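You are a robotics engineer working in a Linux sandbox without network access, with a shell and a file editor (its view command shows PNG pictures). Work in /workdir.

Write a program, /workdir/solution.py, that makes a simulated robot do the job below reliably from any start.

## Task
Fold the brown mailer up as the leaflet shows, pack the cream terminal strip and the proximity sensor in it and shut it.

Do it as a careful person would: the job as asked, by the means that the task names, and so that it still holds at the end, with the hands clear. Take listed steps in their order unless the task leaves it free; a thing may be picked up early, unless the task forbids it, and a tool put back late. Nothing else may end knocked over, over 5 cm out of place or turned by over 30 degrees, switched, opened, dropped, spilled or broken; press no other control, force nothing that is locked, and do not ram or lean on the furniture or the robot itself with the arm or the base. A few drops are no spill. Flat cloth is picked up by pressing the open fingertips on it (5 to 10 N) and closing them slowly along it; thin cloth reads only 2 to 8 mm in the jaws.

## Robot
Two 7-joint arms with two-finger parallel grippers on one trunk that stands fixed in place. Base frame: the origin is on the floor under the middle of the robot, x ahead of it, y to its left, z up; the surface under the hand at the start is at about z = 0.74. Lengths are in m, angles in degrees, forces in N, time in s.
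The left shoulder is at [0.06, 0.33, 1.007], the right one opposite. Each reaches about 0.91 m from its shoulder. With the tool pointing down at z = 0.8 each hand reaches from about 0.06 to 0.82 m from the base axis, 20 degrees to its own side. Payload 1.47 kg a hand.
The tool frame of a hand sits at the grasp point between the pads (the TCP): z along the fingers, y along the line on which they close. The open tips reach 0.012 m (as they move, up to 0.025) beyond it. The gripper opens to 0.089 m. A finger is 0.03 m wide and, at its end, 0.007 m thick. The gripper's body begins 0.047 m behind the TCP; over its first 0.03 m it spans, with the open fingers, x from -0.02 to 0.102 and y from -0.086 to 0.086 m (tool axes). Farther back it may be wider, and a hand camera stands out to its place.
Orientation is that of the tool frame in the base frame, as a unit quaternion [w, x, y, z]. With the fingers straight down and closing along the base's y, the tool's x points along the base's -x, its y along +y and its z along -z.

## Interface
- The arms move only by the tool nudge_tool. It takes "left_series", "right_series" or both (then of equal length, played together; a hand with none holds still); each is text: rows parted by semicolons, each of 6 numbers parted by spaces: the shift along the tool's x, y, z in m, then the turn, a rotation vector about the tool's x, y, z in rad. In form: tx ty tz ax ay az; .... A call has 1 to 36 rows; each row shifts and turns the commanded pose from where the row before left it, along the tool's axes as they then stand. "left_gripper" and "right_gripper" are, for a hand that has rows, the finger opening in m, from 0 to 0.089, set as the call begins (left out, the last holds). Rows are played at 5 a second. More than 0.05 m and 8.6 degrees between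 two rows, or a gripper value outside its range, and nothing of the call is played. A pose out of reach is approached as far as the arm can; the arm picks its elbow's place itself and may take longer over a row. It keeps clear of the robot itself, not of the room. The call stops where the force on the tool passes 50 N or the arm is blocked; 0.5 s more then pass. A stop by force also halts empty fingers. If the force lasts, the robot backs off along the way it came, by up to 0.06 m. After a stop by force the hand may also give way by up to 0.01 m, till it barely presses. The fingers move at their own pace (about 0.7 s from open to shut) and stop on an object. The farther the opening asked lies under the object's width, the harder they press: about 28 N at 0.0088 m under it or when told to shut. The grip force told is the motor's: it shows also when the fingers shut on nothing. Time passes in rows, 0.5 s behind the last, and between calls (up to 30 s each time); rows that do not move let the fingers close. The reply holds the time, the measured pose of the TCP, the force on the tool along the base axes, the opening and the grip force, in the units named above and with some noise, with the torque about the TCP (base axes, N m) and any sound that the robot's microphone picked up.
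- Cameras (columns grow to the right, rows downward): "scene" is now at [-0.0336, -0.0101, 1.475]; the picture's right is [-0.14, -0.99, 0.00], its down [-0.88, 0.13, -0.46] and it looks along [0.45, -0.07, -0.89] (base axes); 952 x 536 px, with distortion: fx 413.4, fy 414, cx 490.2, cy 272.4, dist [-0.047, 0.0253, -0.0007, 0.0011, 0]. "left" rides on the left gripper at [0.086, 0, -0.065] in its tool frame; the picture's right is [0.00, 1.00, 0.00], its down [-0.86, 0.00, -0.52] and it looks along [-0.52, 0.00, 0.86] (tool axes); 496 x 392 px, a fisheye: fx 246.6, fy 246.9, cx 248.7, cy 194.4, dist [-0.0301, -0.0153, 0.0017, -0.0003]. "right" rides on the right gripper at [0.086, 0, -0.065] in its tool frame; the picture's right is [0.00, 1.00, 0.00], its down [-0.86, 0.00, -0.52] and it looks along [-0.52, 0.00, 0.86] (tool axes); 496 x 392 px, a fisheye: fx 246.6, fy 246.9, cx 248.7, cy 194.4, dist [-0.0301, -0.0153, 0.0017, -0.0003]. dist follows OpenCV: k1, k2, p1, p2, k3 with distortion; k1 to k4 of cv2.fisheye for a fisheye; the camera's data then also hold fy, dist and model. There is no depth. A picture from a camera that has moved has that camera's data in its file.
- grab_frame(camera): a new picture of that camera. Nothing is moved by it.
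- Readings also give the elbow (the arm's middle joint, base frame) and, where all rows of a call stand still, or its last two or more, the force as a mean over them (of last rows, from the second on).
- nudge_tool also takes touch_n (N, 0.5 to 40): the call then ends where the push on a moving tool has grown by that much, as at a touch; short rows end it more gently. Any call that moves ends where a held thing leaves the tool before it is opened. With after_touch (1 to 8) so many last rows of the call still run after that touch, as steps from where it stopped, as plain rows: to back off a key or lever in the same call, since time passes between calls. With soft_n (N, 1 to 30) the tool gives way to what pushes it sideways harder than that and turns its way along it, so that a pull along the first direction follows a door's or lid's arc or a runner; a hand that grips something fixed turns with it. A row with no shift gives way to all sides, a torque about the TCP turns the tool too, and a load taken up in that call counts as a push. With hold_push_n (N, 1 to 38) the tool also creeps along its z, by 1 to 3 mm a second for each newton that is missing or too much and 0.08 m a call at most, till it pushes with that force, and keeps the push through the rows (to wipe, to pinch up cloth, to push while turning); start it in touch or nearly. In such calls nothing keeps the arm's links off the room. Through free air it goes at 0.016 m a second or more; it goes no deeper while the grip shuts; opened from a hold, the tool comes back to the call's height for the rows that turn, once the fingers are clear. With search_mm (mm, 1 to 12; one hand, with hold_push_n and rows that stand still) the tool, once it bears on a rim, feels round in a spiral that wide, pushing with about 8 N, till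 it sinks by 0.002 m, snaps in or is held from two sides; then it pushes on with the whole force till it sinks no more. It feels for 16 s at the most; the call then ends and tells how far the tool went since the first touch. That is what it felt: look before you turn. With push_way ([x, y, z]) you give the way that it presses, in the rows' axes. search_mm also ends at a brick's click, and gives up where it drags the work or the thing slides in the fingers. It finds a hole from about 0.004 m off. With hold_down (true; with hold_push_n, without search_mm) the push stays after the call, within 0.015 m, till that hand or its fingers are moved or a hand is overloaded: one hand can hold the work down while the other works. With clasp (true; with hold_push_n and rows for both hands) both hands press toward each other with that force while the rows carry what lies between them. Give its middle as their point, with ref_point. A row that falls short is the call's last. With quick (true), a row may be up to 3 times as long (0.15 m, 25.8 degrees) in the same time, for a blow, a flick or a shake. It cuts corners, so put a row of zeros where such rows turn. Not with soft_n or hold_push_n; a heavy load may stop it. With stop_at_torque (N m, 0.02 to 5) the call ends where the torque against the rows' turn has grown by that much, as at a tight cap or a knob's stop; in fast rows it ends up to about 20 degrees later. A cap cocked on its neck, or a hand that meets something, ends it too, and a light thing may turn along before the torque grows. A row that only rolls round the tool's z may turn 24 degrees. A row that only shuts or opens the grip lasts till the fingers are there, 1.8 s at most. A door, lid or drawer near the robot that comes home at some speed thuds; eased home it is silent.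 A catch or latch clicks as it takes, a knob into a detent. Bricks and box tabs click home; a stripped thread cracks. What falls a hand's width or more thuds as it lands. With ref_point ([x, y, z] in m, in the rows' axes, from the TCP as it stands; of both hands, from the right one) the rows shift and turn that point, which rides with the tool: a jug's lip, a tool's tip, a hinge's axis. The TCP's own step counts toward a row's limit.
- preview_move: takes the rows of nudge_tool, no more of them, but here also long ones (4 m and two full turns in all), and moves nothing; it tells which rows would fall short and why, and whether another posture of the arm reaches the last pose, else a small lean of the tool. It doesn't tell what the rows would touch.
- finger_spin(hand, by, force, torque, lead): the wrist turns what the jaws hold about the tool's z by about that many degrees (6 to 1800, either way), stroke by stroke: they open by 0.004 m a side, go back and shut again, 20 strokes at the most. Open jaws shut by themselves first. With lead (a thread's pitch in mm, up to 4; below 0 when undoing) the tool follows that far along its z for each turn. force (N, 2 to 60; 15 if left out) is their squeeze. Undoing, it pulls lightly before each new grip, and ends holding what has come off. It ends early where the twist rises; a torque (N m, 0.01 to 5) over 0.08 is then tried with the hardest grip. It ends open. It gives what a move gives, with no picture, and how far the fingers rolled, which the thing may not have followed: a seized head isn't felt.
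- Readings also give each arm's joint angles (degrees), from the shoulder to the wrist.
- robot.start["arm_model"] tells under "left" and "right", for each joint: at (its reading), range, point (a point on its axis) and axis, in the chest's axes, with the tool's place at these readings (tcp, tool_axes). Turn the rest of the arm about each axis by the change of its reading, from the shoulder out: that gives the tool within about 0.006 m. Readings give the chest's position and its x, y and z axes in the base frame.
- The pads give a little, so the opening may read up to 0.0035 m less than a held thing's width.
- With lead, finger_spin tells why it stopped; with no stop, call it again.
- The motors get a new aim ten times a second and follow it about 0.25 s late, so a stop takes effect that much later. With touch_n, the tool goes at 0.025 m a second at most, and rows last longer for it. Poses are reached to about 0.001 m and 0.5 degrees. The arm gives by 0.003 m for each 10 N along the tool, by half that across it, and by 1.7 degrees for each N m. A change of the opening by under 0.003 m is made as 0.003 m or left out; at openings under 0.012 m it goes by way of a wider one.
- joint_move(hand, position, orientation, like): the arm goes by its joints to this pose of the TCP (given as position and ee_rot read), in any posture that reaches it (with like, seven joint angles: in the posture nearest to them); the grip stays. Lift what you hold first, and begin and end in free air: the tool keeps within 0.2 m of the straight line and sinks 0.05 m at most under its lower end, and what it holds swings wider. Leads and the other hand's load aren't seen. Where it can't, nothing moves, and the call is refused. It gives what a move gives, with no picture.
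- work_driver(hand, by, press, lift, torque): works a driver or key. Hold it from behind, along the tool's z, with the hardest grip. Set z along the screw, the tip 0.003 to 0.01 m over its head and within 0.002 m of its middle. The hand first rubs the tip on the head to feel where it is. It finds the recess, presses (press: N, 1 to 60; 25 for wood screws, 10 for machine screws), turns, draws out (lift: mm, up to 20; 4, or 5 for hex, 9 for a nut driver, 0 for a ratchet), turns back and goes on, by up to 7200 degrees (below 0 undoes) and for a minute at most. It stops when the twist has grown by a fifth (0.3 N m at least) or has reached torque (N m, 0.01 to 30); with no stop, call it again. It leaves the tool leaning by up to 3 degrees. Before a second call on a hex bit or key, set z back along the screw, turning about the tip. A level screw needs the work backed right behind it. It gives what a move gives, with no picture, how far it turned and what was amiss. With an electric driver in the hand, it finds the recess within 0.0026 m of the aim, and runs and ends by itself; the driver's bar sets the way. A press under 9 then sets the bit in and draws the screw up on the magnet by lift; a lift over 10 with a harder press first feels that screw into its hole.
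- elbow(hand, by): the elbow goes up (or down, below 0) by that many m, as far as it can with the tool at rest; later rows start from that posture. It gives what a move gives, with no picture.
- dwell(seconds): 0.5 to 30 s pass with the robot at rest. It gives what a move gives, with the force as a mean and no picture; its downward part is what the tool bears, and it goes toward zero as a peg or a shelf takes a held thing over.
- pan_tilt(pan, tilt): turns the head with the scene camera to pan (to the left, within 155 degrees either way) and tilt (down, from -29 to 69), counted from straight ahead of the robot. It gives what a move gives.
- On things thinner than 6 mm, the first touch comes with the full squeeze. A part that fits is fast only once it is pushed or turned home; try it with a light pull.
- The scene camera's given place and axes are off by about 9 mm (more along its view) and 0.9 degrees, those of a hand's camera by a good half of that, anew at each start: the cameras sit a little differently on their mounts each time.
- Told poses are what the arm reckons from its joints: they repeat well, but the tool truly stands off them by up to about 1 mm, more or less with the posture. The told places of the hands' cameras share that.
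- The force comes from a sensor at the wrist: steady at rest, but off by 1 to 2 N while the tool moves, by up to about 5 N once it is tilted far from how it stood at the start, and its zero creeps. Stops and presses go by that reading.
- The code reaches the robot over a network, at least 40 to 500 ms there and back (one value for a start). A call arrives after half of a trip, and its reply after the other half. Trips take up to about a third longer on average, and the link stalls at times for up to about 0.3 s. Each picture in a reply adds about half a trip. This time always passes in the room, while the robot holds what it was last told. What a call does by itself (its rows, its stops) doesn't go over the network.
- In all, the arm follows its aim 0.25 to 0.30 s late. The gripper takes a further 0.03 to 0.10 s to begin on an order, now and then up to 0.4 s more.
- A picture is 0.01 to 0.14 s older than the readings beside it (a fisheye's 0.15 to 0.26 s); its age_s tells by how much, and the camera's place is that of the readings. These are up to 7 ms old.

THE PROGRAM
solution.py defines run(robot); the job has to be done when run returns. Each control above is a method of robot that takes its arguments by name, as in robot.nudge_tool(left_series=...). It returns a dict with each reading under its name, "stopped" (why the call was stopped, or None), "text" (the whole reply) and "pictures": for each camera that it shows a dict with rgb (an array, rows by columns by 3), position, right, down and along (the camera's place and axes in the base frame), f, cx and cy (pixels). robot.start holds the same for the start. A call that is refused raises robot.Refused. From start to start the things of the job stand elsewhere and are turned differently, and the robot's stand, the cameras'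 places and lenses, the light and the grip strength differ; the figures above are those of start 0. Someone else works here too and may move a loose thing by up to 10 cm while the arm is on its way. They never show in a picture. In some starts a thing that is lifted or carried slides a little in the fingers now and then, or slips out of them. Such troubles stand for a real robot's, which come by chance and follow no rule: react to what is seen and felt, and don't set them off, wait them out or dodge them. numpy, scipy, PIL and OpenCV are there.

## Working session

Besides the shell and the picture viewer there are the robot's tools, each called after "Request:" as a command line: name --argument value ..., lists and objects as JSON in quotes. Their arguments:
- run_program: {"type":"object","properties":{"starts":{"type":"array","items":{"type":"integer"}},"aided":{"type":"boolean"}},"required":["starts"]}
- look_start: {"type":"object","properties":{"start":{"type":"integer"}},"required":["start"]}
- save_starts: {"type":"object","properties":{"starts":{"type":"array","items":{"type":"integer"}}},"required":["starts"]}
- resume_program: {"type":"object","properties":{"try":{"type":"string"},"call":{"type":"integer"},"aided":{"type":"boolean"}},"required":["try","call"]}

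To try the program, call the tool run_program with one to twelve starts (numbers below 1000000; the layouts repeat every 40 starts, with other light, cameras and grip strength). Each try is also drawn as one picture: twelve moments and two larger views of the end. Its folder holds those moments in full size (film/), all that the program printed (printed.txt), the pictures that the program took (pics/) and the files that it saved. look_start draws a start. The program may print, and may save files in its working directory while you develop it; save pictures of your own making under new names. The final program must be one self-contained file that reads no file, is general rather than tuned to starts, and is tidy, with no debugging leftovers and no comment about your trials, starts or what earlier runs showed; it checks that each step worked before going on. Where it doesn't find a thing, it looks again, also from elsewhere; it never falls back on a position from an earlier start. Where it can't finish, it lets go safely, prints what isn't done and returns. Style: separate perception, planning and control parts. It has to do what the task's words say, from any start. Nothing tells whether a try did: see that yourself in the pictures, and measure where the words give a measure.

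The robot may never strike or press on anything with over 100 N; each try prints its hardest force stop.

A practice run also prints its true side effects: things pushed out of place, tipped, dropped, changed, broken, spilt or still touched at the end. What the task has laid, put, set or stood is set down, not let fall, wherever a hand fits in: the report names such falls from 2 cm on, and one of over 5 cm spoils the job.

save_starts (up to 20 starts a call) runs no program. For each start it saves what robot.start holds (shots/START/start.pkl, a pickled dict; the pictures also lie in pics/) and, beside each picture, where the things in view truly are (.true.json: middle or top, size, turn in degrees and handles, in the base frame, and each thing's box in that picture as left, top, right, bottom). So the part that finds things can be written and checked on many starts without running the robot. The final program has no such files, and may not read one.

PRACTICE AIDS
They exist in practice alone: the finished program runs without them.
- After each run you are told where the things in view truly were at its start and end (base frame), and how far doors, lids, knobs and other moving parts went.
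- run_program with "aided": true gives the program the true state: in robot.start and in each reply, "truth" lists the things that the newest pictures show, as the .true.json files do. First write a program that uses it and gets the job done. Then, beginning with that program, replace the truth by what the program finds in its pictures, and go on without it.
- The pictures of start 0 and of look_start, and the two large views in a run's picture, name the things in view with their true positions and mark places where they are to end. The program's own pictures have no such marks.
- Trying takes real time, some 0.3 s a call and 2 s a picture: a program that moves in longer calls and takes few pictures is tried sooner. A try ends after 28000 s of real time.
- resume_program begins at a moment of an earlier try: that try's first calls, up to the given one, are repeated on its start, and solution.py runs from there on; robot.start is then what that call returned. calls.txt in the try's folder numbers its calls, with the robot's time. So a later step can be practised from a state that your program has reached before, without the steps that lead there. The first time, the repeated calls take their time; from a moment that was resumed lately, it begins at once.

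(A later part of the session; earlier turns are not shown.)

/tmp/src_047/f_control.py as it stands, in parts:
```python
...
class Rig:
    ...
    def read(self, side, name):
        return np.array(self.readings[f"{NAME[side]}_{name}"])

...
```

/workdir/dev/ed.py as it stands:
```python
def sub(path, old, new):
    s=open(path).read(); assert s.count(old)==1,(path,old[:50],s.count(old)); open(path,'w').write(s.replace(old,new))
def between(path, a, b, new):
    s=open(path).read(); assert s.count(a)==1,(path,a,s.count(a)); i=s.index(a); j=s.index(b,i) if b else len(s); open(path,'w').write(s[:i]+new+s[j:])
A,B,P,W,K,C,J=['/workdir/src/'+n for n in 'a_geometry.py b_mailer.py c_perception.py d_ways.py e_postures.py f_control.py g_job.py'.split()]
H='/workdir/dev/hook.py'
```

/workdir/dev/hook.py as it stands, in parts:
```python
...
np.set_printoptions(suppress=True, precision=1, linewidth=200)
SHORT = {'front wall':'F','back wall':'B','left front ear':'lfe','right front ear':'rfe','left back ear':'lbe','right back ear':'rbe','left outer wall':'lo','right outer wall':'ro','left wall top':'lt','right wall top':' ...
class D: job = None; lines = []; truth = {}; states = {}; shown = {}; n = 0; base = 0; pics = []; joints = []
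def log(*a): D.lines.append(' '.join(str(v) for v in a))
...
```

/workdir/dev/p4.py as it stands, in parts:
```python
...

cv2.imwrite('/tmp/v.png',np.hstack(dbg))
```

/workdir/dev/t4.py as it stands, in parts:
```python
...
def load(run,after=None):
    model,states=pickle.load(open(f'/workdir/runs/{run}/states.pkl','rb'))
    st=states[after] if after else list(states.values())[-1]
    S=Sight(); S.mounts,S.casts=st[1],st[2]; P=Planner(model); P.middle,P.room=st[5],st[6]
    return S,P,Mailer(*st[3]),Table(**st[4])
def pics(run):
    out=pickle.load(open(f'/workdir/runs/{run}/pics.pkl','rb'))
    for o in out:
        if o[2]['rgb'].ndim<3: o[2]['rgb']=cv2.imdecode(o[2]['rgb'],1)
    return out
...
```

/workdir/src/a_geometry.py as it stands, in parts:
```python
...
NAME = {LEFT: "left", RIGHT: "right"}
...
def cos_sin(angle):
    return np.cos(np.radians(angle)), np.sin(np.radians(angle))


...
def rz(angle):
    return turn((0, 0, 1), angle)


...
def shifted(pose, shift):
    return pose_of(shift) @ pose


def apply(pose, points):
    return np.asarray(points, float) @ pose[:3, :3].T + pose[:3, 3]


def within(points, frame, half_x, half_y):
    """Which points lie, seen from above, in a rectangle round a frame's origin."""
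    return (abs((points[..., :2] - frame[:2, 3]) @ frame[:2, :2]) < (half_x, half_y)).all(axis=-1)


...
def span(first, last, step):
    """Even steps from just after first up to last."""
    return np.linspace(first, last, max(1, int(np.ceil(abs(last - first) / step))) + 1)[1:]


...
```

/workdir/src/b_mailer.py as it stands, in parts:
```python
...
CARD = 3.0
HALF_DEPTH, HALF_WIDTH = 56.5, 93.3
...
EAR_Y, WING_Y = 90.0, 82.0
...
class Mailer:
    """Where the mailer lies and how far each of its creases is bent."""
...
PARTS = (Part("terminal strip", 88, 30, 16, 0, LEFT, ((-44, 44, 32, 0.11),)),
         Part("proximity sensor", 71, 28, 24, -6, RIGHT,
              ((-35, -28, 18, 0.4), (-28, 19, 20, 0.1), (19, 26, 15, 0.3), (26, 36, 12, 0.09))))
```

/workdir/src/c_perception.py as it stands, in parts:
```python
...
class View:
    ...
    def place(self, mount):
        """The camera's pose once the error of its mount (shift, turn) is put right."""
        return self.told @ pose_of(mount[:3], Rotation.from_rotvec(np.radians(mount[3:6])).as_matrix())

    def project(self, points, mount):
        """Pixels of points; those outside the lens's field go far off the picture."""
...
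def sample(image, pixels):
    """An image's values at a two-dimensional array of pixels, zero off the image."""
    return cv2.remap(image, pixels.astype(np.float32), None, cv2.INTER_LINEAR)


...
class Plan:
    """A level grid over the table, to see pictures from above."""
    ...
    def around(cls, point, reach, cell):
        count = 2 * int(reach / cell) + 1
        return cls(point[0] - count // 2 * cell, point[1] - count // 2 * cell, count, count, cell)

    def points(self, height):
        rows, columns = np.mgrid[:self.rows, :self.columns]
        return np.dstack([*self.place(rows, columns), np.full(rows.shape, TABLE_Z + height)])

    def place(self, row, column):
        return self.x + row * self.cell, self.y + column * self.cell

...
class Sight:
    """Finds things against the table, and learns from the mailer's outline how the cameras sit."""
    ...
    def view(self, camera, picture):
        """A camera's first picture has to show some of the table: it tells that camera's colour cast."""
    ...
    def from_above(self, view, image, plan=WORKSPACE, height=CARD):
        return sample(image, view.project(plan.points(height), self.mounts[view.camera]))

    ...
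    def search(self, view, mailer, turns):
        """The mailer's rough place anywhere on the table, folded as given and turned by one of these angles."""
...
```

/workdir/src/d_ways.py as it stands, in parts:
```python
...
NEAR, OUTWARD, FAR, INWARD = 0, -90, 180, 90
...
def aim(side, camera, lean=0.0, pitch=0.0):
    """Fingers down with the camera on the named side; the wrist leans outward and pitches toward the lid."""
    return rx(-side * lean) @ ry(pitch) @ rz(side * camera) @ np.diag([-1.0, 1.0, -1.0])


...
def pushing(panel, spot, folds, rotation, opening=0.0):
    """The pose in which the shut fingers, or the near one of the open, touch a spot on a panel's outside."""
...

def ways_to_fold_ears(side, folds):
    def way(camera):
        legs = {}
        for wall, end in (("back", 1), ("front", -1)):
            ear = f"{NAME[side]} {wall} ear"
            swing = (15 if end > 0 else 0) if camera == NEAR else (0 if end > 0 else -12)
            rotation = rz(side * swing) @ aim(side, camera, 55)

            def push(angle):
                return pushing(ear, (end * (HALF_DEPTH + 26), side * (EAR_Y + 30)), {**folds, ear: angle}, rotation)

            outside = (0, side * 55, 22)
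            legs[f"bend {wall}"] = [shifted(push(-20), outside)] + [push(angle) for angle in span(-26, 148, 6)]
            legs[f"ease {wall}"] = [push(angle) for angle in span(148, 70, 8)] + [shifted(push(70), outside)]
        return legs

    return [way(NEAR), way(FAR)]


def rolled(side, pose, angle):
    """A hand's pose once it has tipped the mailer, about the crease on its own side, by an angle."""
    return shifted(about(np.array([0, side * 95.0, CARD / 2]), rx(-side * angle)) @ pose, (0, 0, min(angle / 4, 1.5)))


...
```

View /workdir/runs/048_start43/film/07_445s.png

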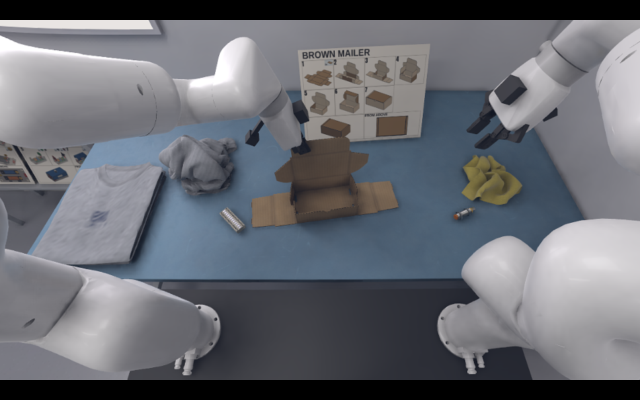

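```bash
cd /workdir; cat > /tmp/g1.py <<'E'
import sys
G={}
exec(open('/workdir/dev/geo.py').read(),G)
exec(open('/workdir/dev/t4.py').read())
def worst(poses,A,skip=(),o=0):
    out={}
    for p in poses:
        for d,k,n,pt in G['clear'](p[:3,3],p[:3,:3],o,A,200):
            if n in skip: continue
            if (k,n) not in out or d<out[k,n][0]: out[k,n]=(d,pt)
    return sorted(((v[0],k,v[1]) for k,v in out.items()),key=lambda t:t[0])[:5]
if __name__=='__main__':
  for B in (66,72,80):
    folds={'front':89.5,'back':B}
    for i,w in enumerate(ways_to_fold_ears(1,folds)):
        for leg in ('bend back','bend front'):
            A={'F':89.5,'B':B+3}
            r=worst(w[leg][::3]+w[leg][-1:],A,('lbe','lfe'))
            print(B,i,leg,' | '.join('%s-%s %.0f'%(*k,d) for d,k,p in r))
E
python3 /tmp/g1.py; cat dev/sweep.py; cat dev/dry.py
```

```text
66 0 bend back link-lw 8 | link-li 8 | f+-B 8 | f--B 9 | link-table 10
66 0 bend front f+-F 12 | f--F 12 | link-F 16 | link-li 18 | link-lo 18
66 1 bend back link-lw 6 | f--B 9 | link-table 10 | f+-B 10 | f--table 12
66 1 bend front cam-lw -1 | f+-F 11 | f--F 11 | link-li 18 | link-lo 18
72 0 bend back link-lw 6 | f+-B 9 | f--B 9 | link-li 11 | body-lw 13
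72 0 bend front f+-F 12 | f--F 12 | link-F 16 | link-li 18 | link-lo 18
72 1 bend back link-lw 6 | f--B 9 | f+-B 10 | body-lw 13 | link-table 13
72 1 bend front cam-lw -1 | f+-F 11 | f--F 11 | link-li 18 | link-lo 18
80 0 bend back link-lw 3 | f--B 9 | f+-B 9 | body-lw 10 | link-li 14
80 0 bend front f+-F 12 | f--F 12 | link-F 16 | link-li 18 | link-lo 18
80 1 bend back body-lw 4 | link-lw 5 | f--B 10 | f+-B 11 | f+-lid 17
80 1 bend front cam-lw -1 | f+-F 11 | f--F 11 | link-li 18 | link-lo 18
exec(open('/workdir/dev/dry.py').read())
def rest(j):
    j.raise_back_wall(); j.fold_sides(); j.fold_flaps(); j.shut()
if sys.argv[1]=='0':
  for x in (410,445,520):
    for y in (0,-90,-170):
      for yaw in (-6,0) if y<0 else (6,):
        j=Dry(6,(x,y,yaw)); j.rig.opening=lambda side: 7.0
        rest(j); j.show((x,y,yaw),8)
else:
  for n in range(13,40):
    j=Dry(n); m=j.mailer; j.raise_front_wall(); j.show((n,round(m.x),round(m.y),m.yaw),8)
"""Kinematic dry run of the job's planning on a fake robot."""
import pickle,json,glob,time,sys,copy
exec(''.join(open(f).read() for f in sorted(glob.glob('/workdir/src/[a-z]_*.py'))))
np.set_printoptions(suppress=True,precision=1,linewidth=200)
def truth(n):
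    T={}
    for f in glob.glob(f'/workdir/shots/{n}/pics/*.true.json'):
        d=json.load(open(f))
        for t in (d if isinstance(d,list) else d.get('things',d)): T[t['name']]=t
    return T
class Fake:
    class Refused(Exception): pass
    def __init__(s,n):
        s.start=pickle.load(open(f'/workdir/shots/{n}/start.pkl','rb')); s.arms={k:Arm(s.start,k) for k in NAME}
        s.q={k:np.array(s.start[NAME[k]+'_joint angles']) for k in NAME}; s.miss=0; s.start.update(s.reply())
    def pose(s,k):
        p,R,_,_=s.arms[k].chain(s.q[k][None]); return pose_of(p[0],R[0])
    def reply(s,stopped=None):
        r={'stopped':stopped,'text':'heard: click'}
        for k,n in NAME.items():
            P=s.pose(k); x,y,z,w=Rotation.from_matrix(P[:3,:3]).as_quat()
            r.update({n+'_position':P[:3,3]/1000,n+'_ee_rot':[w,x,y,z],n+'_opening':.003,n+'_wrist_force':np.random.randn(3),n+'_joint angles':s.q[k].copy()})
        return r
    def nudge_tool(s,touch_n=None,**a):
        for k,n in NAME.items():
            if n+'_series' in a:
                P=s.pose(k); rows=a[n+'_series'].split(';')
                for row in rows[:max(1,len(rows)-2)] if touch_n else rows:
                    v=np.array(row.split(),float); P=P@pose_of(1000*v[:3],Rotation.from_rotvec(v[3:]).as_matrix())
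                    q,miss=s.arms[k].solve(s.q[k][None],P,5); s.q[k]=q[0]; s.watch(k,miss[0])
        return s.reply('touch' if touch_n and touch_n!=8 else None)
    def watch(s,k,miss):
        if not hasattr(s,'P'): return
        w=s.P.wants(k,s.q[k][None],s.q[-k])[0]
        for t,v in (('other',45-12*w[1]),('body',50-25*w[0]),('limit',20-8*w[4]),('miss',-miss)):
            if v<s.worst.get(t,(1e9,))[0]: s.worst[t]=(v,s.tag)
    def joint_move(s,hand,position,orientation,like):
        s.q[LEFT if hand=='left' else RIGHT]=np.array(like); return s.reply()
    def preview_move(s,**a): return {'text':'','stopped':None}
    def dwell(s,**a): return s.reply()
    pan_tilt=dwell
holds_card=lambda *a: True
holds=lambda *a: True
TERMS='body other room height limit elbow wrist'.split()
def why(P,side,option,frame,others):
    """The worst term of each kind along an option's way."""
    arm=P.arms[side]; q=option.at_home[None]; other=others[None]; p0,R0,_,_=arm.chain(q); pose=pose_of(p0[0],R0[0]); out={}
    for name,leg in option.way.items():
        other=others.get(name,other)
        for p in densify(pose,[frame@x for x in leg],40,10):
            q,miss=arm.solve(q,p,3); w=np.r_[P.wants(side,q,other)[0],np.sqrt(2*miss[0])]
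            for t,v in zip(TERMS+['miss'],w):
                if v>out.get(t,(0.8,))[0]: out[t]=(v,name)
        pose=frame@leg[-1]
    return ' '.join('%s %.0f@%s'%(t,v*v,n) for t,(v,n) in out.items())
class Dry(Job):
    def __init__(s,n,place=None):
        s.fake=Fake(n); super().__init__(s.fake); s.T=truth(n); s.log=[]
        m=s.T['brown mailer']; s.mailer=Mailer(1000*m['centre'][0],1000*m['centre'][1],(m['yaw']+180)%180-90)
        if place: s.mailer=Mailer(*place,{'front':85,'back':40})
        s.planner.middle=s.mailer.y; s.planner.room=(-668,756); s.table=Table(s.mailer.x-150,s.planner.room,np.zeros((0,2)),np.zeros((0,2)))
        for k in NAME: s.go_home(k)
        s.fake.P=s.planner; s.fake.worst={}; s.fake.tag=''
    def find_mailer(s,*a,**k): return 0
    def look(s,*a): return None
    def fold_ear(s,*a): super().fold_ear(*a); return True
    def options(s,*a,**k):
        s.got=super().options(*a,**k); return s.got
    def set_out(s,side,ways,opening,frame=None,**k):
        f=sys._getframe(1)
        while f.f_code.co_name in('approach','hold_down','pinch'): f=f.f_back
        other=s.rig.joints(-side); s.fake.tag=f.f_code.co_name
        try: return super().set_out(side,ways,opening,frame,**k)
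        finally:
            o=s.got[0]
            s.log.append((f.f_code.co_name,NAME[side][0],[w is o.way for w in ways].index(True),o.cost,o.at_home.round(),why(s.planner,side,o,s.mailer.frame if frame is None else frame,{None:other,**(k.get('others') or {})}) if o.cost>3 else ''))
    def show(s,tag,above=4):
        print(tag,'max %.1f'%max(l[3] for l in s.log),' '.join('%s %.0f@%s'%(t,*v) for t,v in s.fake.worst.items()),flush=True)
        for l in s.log:
            if l[3]>above: print('     %s %s way %d cost %.1f %s %s'%l,flush=True)
WORST_COST=1e9
```

```bash
cd /workdir; cat > /tmp/w1.py <<'E'
import glob,re,collections
C=collections.defaultdict(list)
for f in sorted(glob.glob('runs/04[3-9]_*/log.txt')+glob.glob('runs/05*/log.txt')):
    L=open(f).read().splitlines()
    for i,l in enumerate(L):
        if 'PLAN' in l and i+1<len(L) and ' swing ' in L[i+1]:
            j=i+1
            while j<len(L) and (' swing ' in L[j] or ' set_out ' in L[j]): j+=1
            names=[]
            while j<len(L) and 'PLAN' not in L[j] and len(names)<4:
                p=L[j].split()
                if len(p)>2 and p[1].endswith('s') : names.append(p[2])
                j+=1
            m=re.search(r'way (\d) cost ([\d.]+)',l)
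            C[(tuple(n.split('/')[0] for n in names[:3:2]),int(m[1]))].append((float(m[2]),f[5:-8]))
for k in sorted(C): v=C[k]; print(k,len(v),'max',max(v),[r for c,r in v][:4] if k[1] else '')
E
python3 /tmp/w1.py; grep -n -B8 -A3 "lbe=112" runs/047_start6/log.txt | dev/c 170
```

```text
(('approach',), 0) 4 max (22.0, '047_start13') 
(('approach', 'hold_down'), 0) 29 max (5.5, '048_start8') 
(('approach', 'pinch'), 0) 53 max (4.2, '047_start8') 
(('find_part', 'find_part'), 0) 2 max (0.4, '047_start6') 
(('fold_ear', 'fold_ear'), 0) 24 max (0.8, '048_start6') 
(('fold_ear', 'fold_ear'), 1) 1 max (1.1, '048_start43') ['048_start43']
(('fold_wing', 'fold_wing'), 0) 12 max (0.5, '048_start8') 
(('lift_front_edge', 'lift_front_edge'), 0) 11 max (3.3, '047_start8') 
(('lift_front_edge', 'lift_front_edge'), 1) 2 max (3.9, '047_start13') ['047_start13', '048_start42']
(('look_inside', 'go_home'), 0) 21 max (0.6, '048_start16') 
(('measure_lid',), 0) 3 max (0.3, '048_start6') 
(('measure_lid', 'look'), 0) 3 max (0.2, '048_start8') 
(('pick_up', 'pick_up'), 0) 6 max (16.3, '047_start25') 
(('pick_up', 'pick_up'), 1) 4 max (2.6, '047_start16') ['047_start13', '047_start16', '047_start20', '047_start6']
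(('raise_back_wall', 'raise_back_wall'), 0) 10 max (0.9, '048_start6') 
(('raise_back_wall', 'raise_back_wall'), 2) 2 max (1.8, '048_start16') ['047_start16', '048_start16']
(('reach_for', 'lay_in'), 0) 17 max (22.3, '048_start16') 
(('reach_for', 'lay_in'), 1) 4 max (1.8, '048_start8') ['048_start16', '048_start42', '048_start6', '048_start8']
(('roll_in', 'roll_in'), 0) 14 max (2.4, '048_start6') 
(('roll_in', 'roll_in'), 1) 11 max (3.0, '048_start42') ['047_start13', '047_start16', '047_start16', '047_start20']
(('shut', 'shut'), 0) 1 max (3.3, '047_start25') 
(('survey', 'survey'), 0) 24 max (0.8, '048_start41') 
(('tuck_in', 'tuck_in'), 0) 3 max (5.0, '048_start8') 
138-129 348s pinch r p[-57.6 -25.8 31.9] o2.7 f[-0.2 -0.3 -0.2] T(435 14 z1 y6.0 t0) 
139-130 349s pinch/set r p[-55. -25.7 32. ] o2.7 f[-0.4 -0.7 0. ] T(436 14 z1 y6.0 t0) F=90 
140-131 FIND 437.5 14.2 6.1 moved 3.8 err(1.5 0.2 0.1) ag 0.95 cpu 0.3 back=68 T(436 14 z1 y6.0 t0)
141- PLAN left way 0 cost 0.7 [-29. -21. 2. 136. 56. 81. 156.] cpu 0.6
142-132 352s swing l join p[ 31.1 309.1 299.2] o36.0 f[0. 0.3 0.3] T(435 15 z1 y6.0 t0) 
143-133 354s swing l join p[ 44.5 276.5 305.5] o36.0 f[-0.1 0.9 0.8] T(435 15 z1 y6.0 t0) 
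144-134 356s set_out l p[ 44.6 276.8 305.8] o0.0 f[0. 0.4 0.5] T(435 15 z1 y6.0 t0) 
145-135 358s fold_ear l p[ 91.1 168.3 37.8] o0.0 f[-0.4 0.4 0.4] T(435 15 z1 y6.0 t0) 
146:136 366s fold_ear/bend back l p[45.9 76.9 34.7] o0.0 f[0.7 9.2 1.1] T(438 6 z1 y3.0 t0) B=87 lbe=112 
147-137 379s fold_ear l dwel p[45.9 76.7 34.6] o0.0 f[0.8 9. 0.9] T(438 6 z1 y3.0 t0) 
148-138 382s fold_ear/ease back l p[ 44.3 167.5 56.4] o0.0 f[0.2 0.6 0.4] T(435 15 z1 y6.0 t0) B=79 lbe=66 
149-139 384s fold_ear l dwel p[ 44.5 167.4 56.4] o0.0 f[0.3 0.5 0.3] T(435 14 z1 y6.0 t0) 
```

```bash
cd /workdir; cat > /tmp/g2.py <<'E'
exec(open('/tmp/g1.py').read().split("if __name__")[0])
def leg(side,folds,r0,lean,swing,h=26,camera=NEAR):
    ear='left back ear'; rotation=rz(side*swing)@aim(side,camera,lean)
    def push(angle): return pushing(ear,((HALF_DEPTH+h),side*(EAR_Y+np.interp(angle,(40,90),(r0,30)))),{**folds,ear:angle},rotation)
    return [(a,push(a)) for a in span(-26,148,8)]
for r0,lean,swing,h in ((30,55,15,26),(38,55,15,26),(40,55,15,26),(40,57,15,26),(40,55,22,26),(40,55,15,23)):
  print(r0,lean,swing,h)
  for B,dB in ((68,0),(68,7),(80,-5),(80,3)):
    L=leg(1,{'front':89.5,'back':B},r0,lean,swing,h)
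    r=worst([p for a,p in L],{'F':89.5,'B':B+dB},('lbe','lfe'))
    ang=min(L,key=lambda ap:min(d for d,k,n,pt in G['clear'](ap[1][:3,3],ap[1][:3,:3],0,{'B':B+dB},200) if n=='lw'))[0]
    print('   ',B,dB,' | '.join('%s-%s %.0f'%(*k,d) for d,k,p in r),'at',round(ang))
E
python3 /tmp/g2.py
```

```text
30 55 15 26
    68 0 link-lw 4 | link-li 8 | f+-B 10 | link-table 10 | f--B 11 at -18
    68 7 link-lw 6 | f+-B 6 | f--B 7 | link-li 8 | body-lw 8 at -18
    80 -5 link-lw 1 | body-lw 9 | f+-B 13 | f--B 13 | link-li 13 at -18
    80 3 link-lw 1 | body-lw 5 | f--B 9 | f+-B 9 | link-li 13 at -18
38 55 15 26
    68 0 link-li 8 | link-table 9 | f+-B 10 | link-lw 10 | f--B 11 at -18
    68 7 f+-B 6 | f--B 7 | link-li 8 | link-table 9 | link-lw 10 at -18
    80 -5 link-lw 7 | f+-B 13 | f--B 13 | link-li 14 | body-lw 15 at -18
    80 3 link-lw 5 | f--B 9 | f+-B 9 | body-lw 12 | link-li 14 at -18
40 55 15 26
    68 0 link-li 9 | link-table 9 | f+-B 10 | f--B 11 | f+-table 11 at -18
    68 7 f+-B 6 | f--B 7 | link-li 9 | link-table 9 | f+-table 11 at -18
    80 -5 link-lw 8 | f+-B 13 | f--B 13 | link-li 14 | link-table 16 at -18
    80 3 link-lw 7 | f--B 9 | f+-B 9 | body-lw 13 | link-li 14 at -18
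40 57 15 26
    68 0 link-li 6 | link-table 6 | body-li 9 | f+-B 10 | f+-table 10 at -18
    68 7 f+-B 6 | link-li 6 | link-table 6 | f--B 7 | body-li 9 at -18
    80 -5 link-lw 11 | link-li 11 | f+-B 13 | link-table 13 | f--B 13 at -18
    80 3 f--B 9 | link-lw 9 | f+-B 9 | link-li 11 | link-table 13 at -18
40 55 22 26
    68 0 link-li 6 | link-table 9 | f+-B 10 | f--B 10 | f+-table 11 at -18
    68 7 link-li 6 | f+-B 6 | f--B 6 | link-table 9 | f+-table 11 at -18
    80 -5 link-lw 8 | f+-B 13 | f--B 13 | link-li 13 | link-table 16 at -18
    80 3 link-lw 5 | f--B 8 | f+-B 9 | body-lw 12 | link-li 13 at -18
40 55 15 23
    68 0 link-li 6 | link-table 6 | f+-table 8 | body-li 10 | f+-B 10 at -18
    68 7 link-li 6 | link-table 6 | f+-B 7 | f--B 7 | f+-table 8 at -18
    80 -5 link-lw 10 | link-li 11 | f+-B 13 | link-table 13 | f--B 13 at -18
    80 3 link-lw 9 | f--B 9 | f+-B 10 | link-li 11 | link-table 13 at -18
```

```bash
cd /workdir; cat > /tmp/e.py <<'E'
exec(open('/workdir/dev/ed.py').read())
between(W,'def ways_to_fold_ears','def rolled','''def ways_to_fold_ears(side, folds):
    """Sweeps each ear round, at first by its far end, where the hand keeps clear of the lid's wing."""
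    legs, outside = {}, (0, side * 55, 22)
    for wall, end, swing in (("back", 1, 15), ("front", -1, 0)):
        ear, rotation = f"{NAME[side]} {wall} ear", rz(side * swing) @ aim(side, NEAR, 55)

        def push(angle):
            spot = (end * (HALF_DEPTH + 26), side * (EAR_Y + np.interp(angle, (25, 85), (41, 30))))
            return pushing(ear, spot, {**folds, ear: angle}, rotation)

        legs[f"bend {wall}"] = [shifted(push(-20), outside)] + [push(angle) for angle in span(-26, 148, 6)]
        legs[f"ease {wall}"] = [push(angle) for angle in span(148, 70, 8)] + [shifted(push(70), outside)]
    return [legs]


''')
E
python3 /tmp/e.py; cat > /tmp/l1.py <<'E'
exec(open('/workdir/dev/t4.py').read())
ims=[]
for run in sorted(glob.glob('/workdir/runs/048_*')):
    run=run.split('/')[-1]
    for o in pics(run):
        if 'look_inside' in o[5] or (o[1]!='scene' and o[5]=='look'  and 0): print(run,o[0],o[1],o[5])
    print(run,[(o[0],o[1],o[5]) for o in pics(run) if o[0]>230 and o[1]!='scene'])
E
python3 /tmp/l1.py; grep -n "look_inside\|PART\|OVERH\|== " runs/048_start16/log.txt | sed -n 8,80p | dev/c 200
```

```text
048_start16 [(236, 'left', 'look'), (243, 'left', 'look'), (255, 'left', 'look'), (268, 'left', 'look'), (280, 'left', 'look'), (290, 'right', 'look'), (297, 'right', 'look'), (309, 'right', 'look'), (326, 'right', 'look'), (342, 'left', 'look'), (358, 'left', 'look'), (374, 'left', 'look'), (392, 'left', 'look')]
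048_start41 [(245, 'left', 'look'), (252, 'left', 'look'), (265, 'left', 'look'), (274, 'right', 'look'), (281, 'right', 'look'), (293, 'right', 'look'), (368, 'left', 'look'), (370, 'right', 'look'), (373, 'left', 'look'), (375, 'right', 'look')]
048_start42 [(240, 'left', 'look'), (252, 'left', 'look'), (269, 'left', 'look'), (286, 'left', 'look'), (303, 'left', 'look'), (320, 'left', 'look'), (337, 'left', 'look')]
048_start43 []
048_start6 [(271, 'left', 'look'), (278, 'left', 'look'), (290, 'left', 'look'), (299, 'right', 'look'), (306, 'right', 'look'), (318, 'right', 'look'), (393, 'left', 'look'), (395, 'right', 'look'), (398, 'left', 'look'), (400, 'right', 'look')]
048_start8 [(236, 'left', 'look'), (243, 'left', 'look'), (255, 'left', 'look'), (272, 'right', 'look'), (280, 'right', 'look'), (287, 'right', 'look'), (299, 'right', 'look'), (374, 'left', 'look'), (376, 'right', 'look'), (379, 'left', 'look'), (381, 'right', 'look')]
242:== done fold_sides call 227 T(489 -3 z0 y-3.0 t0) F=90 B=89 lfe=90 rfe=90 lbe=90 rbe=90 lo=90 ro=90 lt=87 rt=82 li=93 ri=98
243:== pack ()
245: PART terminal strip float score 0.93 at 630 362 -137 err(3.0 1.5 -2.0) local [119.1 373.6]
256: PART terminal strip float score 0.93 at 629 362 -136 err(2.0 1.5 -0.5) local [118.1 373.5]
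263: OVERHANG None [-4.3 0.4 8.6]
274:253 646s look_inside/view l p[-10.3 -54.6 256.5] o87.6 f[ 1.7 0.2 -0.1] T(489 -3 z0 y-3.0 t0) 
276: PART terminal strip greyness score 0.77 at 480 21 180 err(-10.0 -1.2 3.0) local [-10.4 23.4]
294: OVERHANG None [ 9.4 -0.1 9.8]
305:278 715s look_inside/view l p[ -8.4 -54.6 255.4] o88.4 f[1.7 0.6 0.3] T(491 -3 z0 y-3.0 t0) 
307: PART terminal strip greyness score 0.89 at 503 19 177 err(-0.4 -1.3 0.0) local [10.6 22.7]
310: PART proximity sensor float score 0.83 at 622 -270 -69 err(-1.5 1.0 2.5) local [ 148. -258.1]
322: PART proximity sensor float score 0.86 at 624 -271 -71 err(-0.5 0.0 -0.5) local [ 149.1 -259. ]
329: OVERHANG 47.0 [ 4.8 0.2 13.7]
340:307 782s look_inside/view r p[-10.8 54.8 255.4] o87.9 f[ 0.4 0.4 -0.4] T(491 -3 z0 y-3.0 t0) 
342: PART terminal strip greyness score 0.87 at 503 20 176 err(-0.4 -0.2 -1.5) local [10.6 23.7]
343: PART proximity sensor greyness score 0.75 at 517 -78 180 err(58.6 119.8 3.0) local [ 30.6 -73.3]
364:324 821s look_inside/view r p[ -8.6 53.4 257.2] o88.4 f[ 0.2 0. -0.4] T(491 -2 z0 y-3.0 t0) 
366: PART terminal strip greyness score 0.89 at 503 21 177 err(-0.3 1.1 0.0) local [10.5 24.7]
367: PART proximity sensor greyness score 0.73 at 466 73 0 err(7.7 271.1 3.0) local [-29.5 74.4]
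387:340 863s look_inside/view l p[-11.6 -55.2 255.8] o88.4 f[1.7 0.3 0.2] T(491 -2 z0 y-3.0 t0) 
389: PART terminal strip greyness score 0.88 at 503 19 176 err(-0.3 -1.0 -1.5) local [10.7 22.7]
390: PART proximity sensor greyness score 0.71 at 464 72 3 err(5.7 270.0 6.0) local [-31.4 73.3]
410:356 901s look_inside/view l p[-11.3 -54.8 255.6] o88.4 f[2. 0.8 0.8] T(491 -3 z0 y-3.0 t0) 
412: PART terminal strip greyness score 0.89 at 502 19 177 err(-1.3 -1.2 0.0) local [ 9.7 22.6]
413: PART proximity sensor greyness score 0.72 at 465 72 3 err(6.7 269.8 6.0) local [-30.4 73.3]
433:372 943s look_inside/view l p[ -8.6 -54. 256.4] o87.9 f[1.3 0.7 0.3] T(491 -3 z0 y-3.0 t0) 
435: PART terminal strip greyness score 0.90 at 503 19 177 err(-0.3 -0.6 0.0) local [10.7 23.7]
436: PART proximity sensor greyness score 0.74 at 446 53 -90 err(-12.3 251.4 -87.0) local [-48.2 54.3]
458:390 987s look_inside/view l p[-11.6 -56. 255.2] o87.6 f[1.9 0.7 0.6] T(504 1 z0 y0.0 t0) 
460: PART terminal strip greyness score 0.88 at 513 19 177 err(-0.3 -1.7 0.0) local [10. 19.]
461: PART proximity sensor greyness score 0.72 at 473 74 7 err(14.7 272.3 10.0) local [-30.1 74. ]
```

```bash
cd /workdir; cat > /tmp/l2.py <<'E'
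exec(open('/workdir/dev/t4.py').read())
ims=[];flat=[]
for run,calls in (('048_start16',(255,280,309,326)),('048_start42',(252,269)),('048_start41',(293,)),('048_start6',(318,))):
    S,P,m,T=load(run); 
    for o in pics(run):
        if o[0] in calls:
            v=S.view(o[1],o[2]); m=Mailer(*o[4])
            g=np.mgrid[70:-70:-.5,110:-110:-.5]
            pts=apply(m.frame,np.dstack([g[0],g[1],0*g[0]+15]))
            px=v.project(pts,S.mounts[v.camera])
            rgb=sample(v.rgb,px); t=sample(v.tint,px)
            im=(255*(rgb[...,::-1]/255)**.55).astype(np.uint8); tt=cv2.applyColorMap(np.clip((t-0.05)*255/.25,0,255).astype(np.uint8),cv2.COLORMAP_JET)
            cv2.putText(im,run[4:]+' '+str(o[0]),(5,20),0,.6,(0,255,255),1)
            ims.append(np.vstack([im,tt]))
cv2.imwrite('/tmp/v.png',np.vstack([np.hstack(ims[:4]),np.hstack(ims[4:8])]))
E
python3 /tmp/l2.py
```

```text
(no output)
```

View /tmp/v.png

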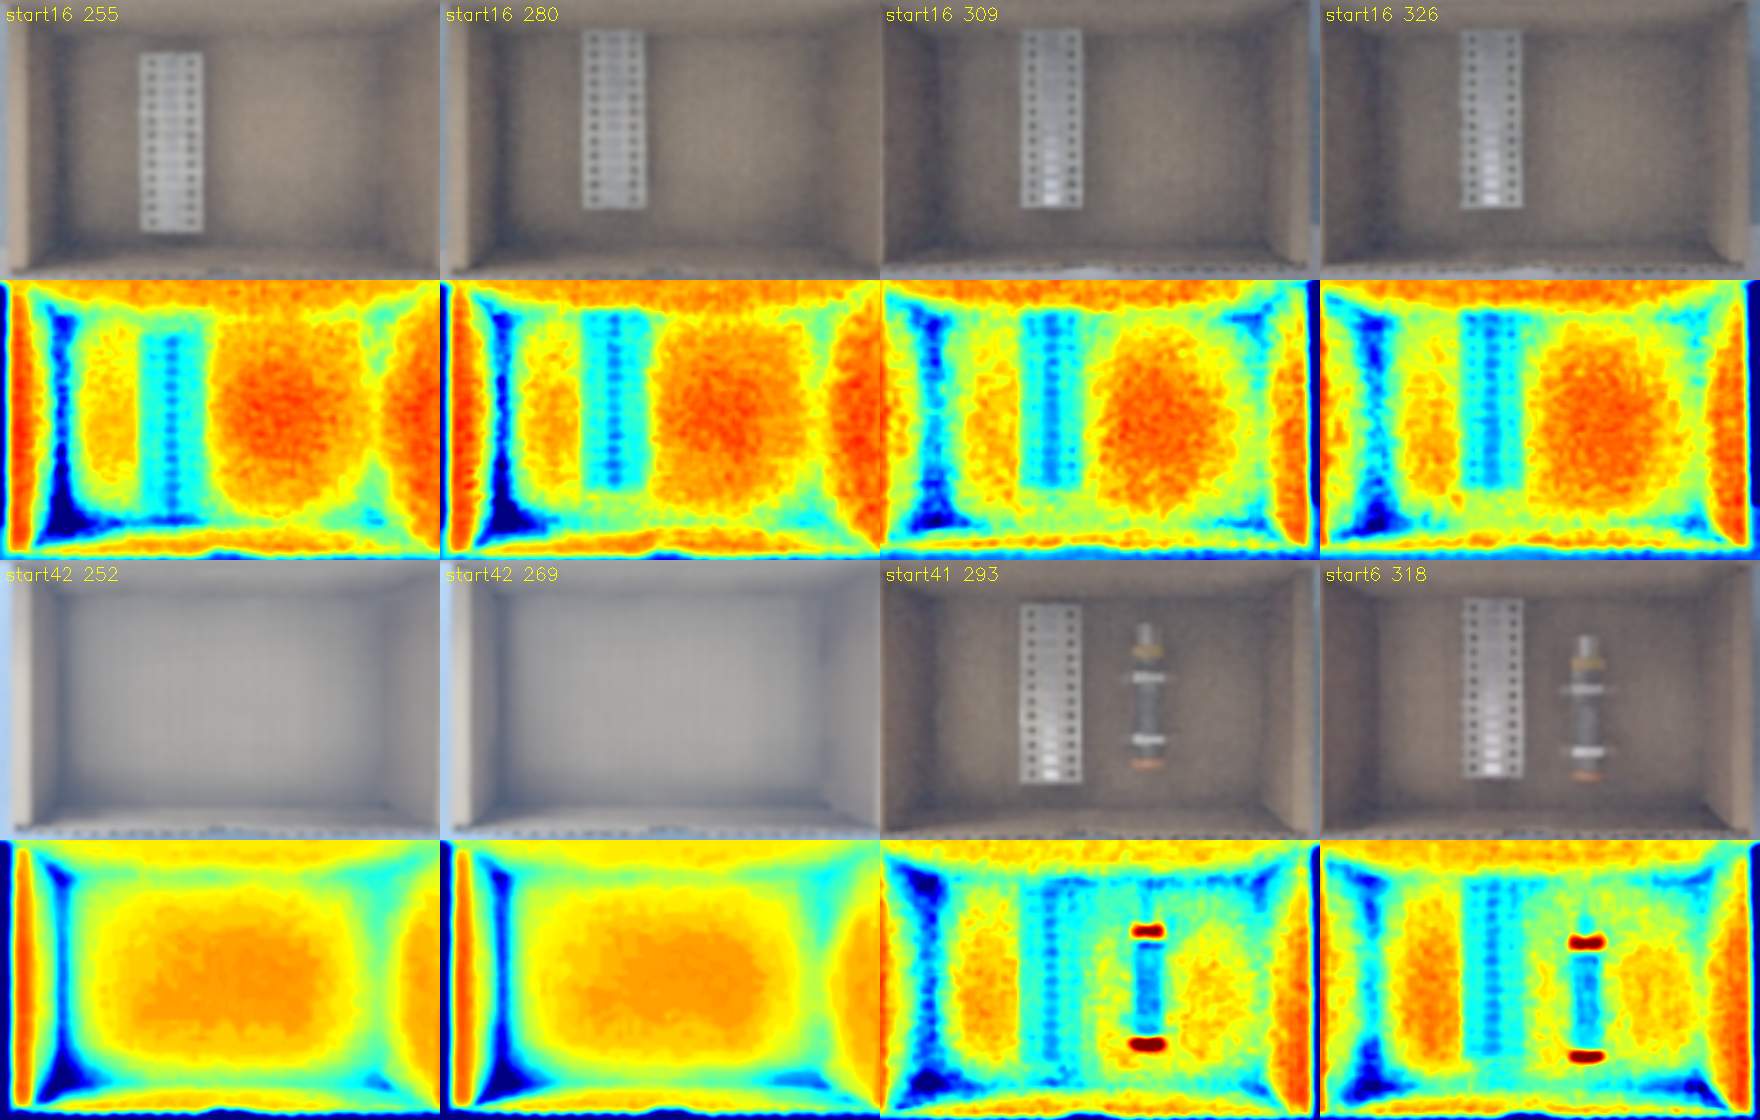

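```bash
cd /workdir; cat > /tmp/l3.py <<'E'
exec(open('/workdir/dev/t4.py').read())
data=[]
for run in sorted(glob.glob('/workdir/runs/04[89]_*')+glob.glob('/workdir/runs/05*')):
    run=run.split('/')[-1]
    try: S,P,m,T=load(run)
    except Exception: continue
    calls=[int(l.split()[0])+2 for l in open(f'/workdir/runs/{run}/log.txt') if 'look_inside/view' in l]
    for o in pics(run):
        if o[0] in calls: data.append((run,o[0],S.mounts,S.casts,o[1],o[2],o[4],o[3]))
pickle.dump(data,open('/tmp/inside.pkl','wb')); print(len(data))
E
python3 /tmp/l3.py; cat > /tmp/l4.py <<'E'
exec(open('/workdir/dev/t4.py').read())
data=pickle.load(open('/tmp/inside.pkl','rb'))
def match(image, plan, part, shade, sigma, mask):
    half = int(round((part.length / 2 + 14) / plan.cell))
    x, y = np.mgrid[-half:half + 1, -half:half + 1] * plan.cell
    hp=lambda a: cv2.GaussianBlur(a,(0,0),1.0)-cv2.GaussianBlur(a,(0,0),sigma)
    image = hp(image.astype(np.float32))*mask
    def one(yaw):
        c, s = cos_sin(yaw)
        along, across = c * x + s * y, abs(c * y - s * x)
        template = sum(shade(tint) * ((first <= along) & (along < last) & (across < width / 2)) for first, last, width, tint in part.looks)
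        template = hp(cv2.GaussianBlur(template.astype(np.float32), (0, 0), 1.0 / plan.cell))
        near = ((abs(along) < part.length / 2 + 12) & (across < part.width / 2 + 12)).astype(np.float32)
        template = (template - template[near > 0].mean()) * near
        sums, squares, products = (cv2.filter2D(values, -1, kernel)[half:-half, half:-half] for values, kernel in ((image, near), (image ** 2, near), (image, template)))
        _, score, _, (column, row) = cv2.minMaxLoc(2 * products / (squares - sums ** 2 / near.sum() + (template ** 2).sum()))
        return score, yaw, plan.place(row + half, column + half)
    rough = max(one(yaw) for yaw in range(0, 360, 10))[1]
    return max(one(yaw) for yaw in rough + np.arange(-7.5, 8, 1.5))
for k,sigma,card in ((0,6,.19),(0.2,6,.22),(0.2,10,.22)):
  print('=====',k,sigma)
  for run,call,mounts,casts,cam,pic,m,T in data:
    S=Sight(); S.mounts,S.casts=mounts,casts; v=S.view(cam,pic); m=Mailer(*m)
    plan=Plan.around((m.x,m.y),150,1.0); pts=plan.points(0); free=within(pts,m.frame,HALF_DEPTH+1,WING_Y)
    out=[]
    for part in PARTS:
        img=S.from_above(v,np.minimum(v.tint,.45)-k*np.log(v.rgb.sum(2)+12),plan,CARD+.7*part.height)
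        sc,yaw,pl=match(img,plan,part,lambda t:t-card,sigma,free.astype(np.float32))
        t=[t for n,t in T.items() if n.endswith(part.name)][0]; c=1000*np.array(t['centre'])
        inside=within(c,m.frame,56,90)
        out.append('%s %.2f %s'%('IN ' if inside else 'out',sc,'err %5.1f %5.1f %5.1f'%(pl[0]-c[0],pl[1]-c[1],(yaw-t['yaw']+90)%180-90) if inside else ' '*21))
    print(run,call,*out)
E
python3 /tmp/l4.py
```

```text
21
===== 0 6
048_start16 255 IN  0.54 err  10.0  -2.2   0.0 out 0.23                      
048_start16 280 IN  0.64 err  -0.4  -1.3   0.0 out 0.26                      
048_start16 309 IN  0.62 err  -0.4   0.8   0.0 out 0.19                      
048_start16 326 IN  0.64 err  -0.3   1.1   0.0 out 0.19                      
048_start16 342 IN  0.61 err  -0.3  -1.0  -1.5 out 0.25                      
048_start16 358 IN  0.64 err  -1.3  -1.2   0.0 out 0.23                      
048_start16 374 IN  0.63 err  -1.3  -1.6  -1.5 out 0.24                      
048_start16 392 IN  0.66 err  -0.3  -0.7   0.0 out 0.23                      
048_start41 265 IN  0.46 err   7.1  67.1   0.0 out 0.24                      
048_start41 293 IN  0.44 err   4.1   3.1   0.0 IN  0.76 err  -1.9   2.1   1.0
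048_start42 252 out 0.44                       out 0.21                      
048_start42 269 out 0.42                       out 0.21                      
048_start42 286 out 0.42                       out 0.23                      
048_start42 303 out 0.42                       out 0.22                      
048_start42 320 out 0.45                       out 0.22                      
048_start42 337 out 0.44                       out 0.23                      
048_start6 290 IN  0.45 err  -2.6  67.5   0.0 out 0.25                      
048_start6 318 IN  0.63 err   1.4   0.6   0.0 IN  0.74 err  -1.6   0.6   0.0
048_start8 255 IN  0.44 err  14.4  64.9  -1.0 out 0.23                      
048_start8 272 IN  0.61 err   9.4  -0.2  -1.0 out 0.21                      
048_start8 299 IN  0.59 err   9.6   0.7   0.5 IN  0.77 err  -1.4   0.7   0.5
===== 0.2 6
048_start16 255 IN  0.82 err  -0.0  -1.2   0.0 out 0.40                      
048_start16 280 IN  0.81 err  -0.4  -0.3   0.0 out 0.41                      
048_start16 309 IN  0.74 err  -0.4   0.8   0.0 out 0.45                      
048_start16 326 IN  0.73 err  -0.3   1.1   0.0 out 0.47                      
048_start16 342 IN  0.82 err  -1.3  -0.0   0.0 out 0.43                      
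048_start16 358 IN  0.82 err  -1.3  -0.2   0.0 out 0.44                      
048_start16 374 IN  0.80 err  -1.3  -0.6   0.0 out 0.39                      
048_start16 392 IN  0.83 err  -1.3  -0.7   0.0 out 0.41                      
048_start41 265 IN  0.79 err  -0.9  -0.9   0.0 out 0.38                      
048_start41 293 IN  0.71 err   0.1   3.1   0.0 IN  0.61 err  -1.9   2.1   1.0
048_start42 252 out 0.20                       out 0.18                      
048_start42 269 out 0.20                       out 0.17                      
048_start42 286 out 0.23                       out 0.20                      
048_start42 303 out 0.19                       out 0.18                      
048_start42 320 out 0.21                       out 0.19                      
048_start42 337 out 0.21                       out 0.17                      
048_start6 290 IN  0.77 err   1.4  -0.5   0.0 out 0.36                      
048_start6 318 IN  0.70 err   0.4   0.6   0.0 IN  0.60 err  -1.6   0.6   0.0
048_start8 255 IN  0.81 err   0.4  -0.1   0.5 out 0.35                      
048_start8 272 IN  0.74 err   0.4   0.8   0.5 out 0.43                      
048_start8 299 IN  0.73 err   0.6   1.7   0.5 IN  0.60 err  -1.4   0.7   0.5
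===== 0.2 10
048_start16 255 IN  0.84 err  -0.0  -1.2   0.0 out 0.48                      
048_start16 280 IN  0.85 err  -1.4  -0.3   0.0 out 0.47                      
048_start16 309 IN  0.78 err  -0.4   0.8   0.0 out 0.48                      
048_start16 326 IN  0.76 err  -0.3   1.1   0.0 out 0.50                      
048_start16 342 IN  0.85 err  -1.3  -0.0   0.0 out 0.46                      
048_start16 358 IN  0.85 err  -1.3  -0.2   0.0 out 0.49                      
048_start16 374 IN  0.85 err  -1.3  -0.6   0.0 out 0.45                      
048_start16 392 IN  0.87 err  -1.3  -0.7   0.0 out 0.45                      
048_start41 265 IN  0.86 err   0.1  -0.9   0.0 out 0.44                      
048_start41 293 IN  0.78 err   0.1   3.1   0.0 IN  0.71 err  -1.9   3.1   1.0
048_start42 252 out 0.28                       out 0.21                      
048_start42 269 out 0.27                       out 0.20                      
048_start42 286 out 0.27                       out 0.23                      
048_start42 303 out 0.28                       out 0.21                      
048_start42 320 out 0.27                       out 0.22                      
048_start42 337 out 0.27                       out 0.20                      
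048_start6 290 IN  0.83 err   1.4  -0.5   0.0 out 0.43                      
048_start6 318 IN  0.75 err   0.4   0.6   0.0 IN  0.70 err  -1.6   0.6   0.0
048_start8 255 IN  0.86 err   0.4  -1.1   0.5 out 0.43                      
048_start8 272 IN  0.77 err   0.4   0.8   0.5 out 0.47                      
048_start8 299 IN  0.77 err   0.6   1.7   0.5 IN  0.69 err  -2.4   0.7   0.5
```

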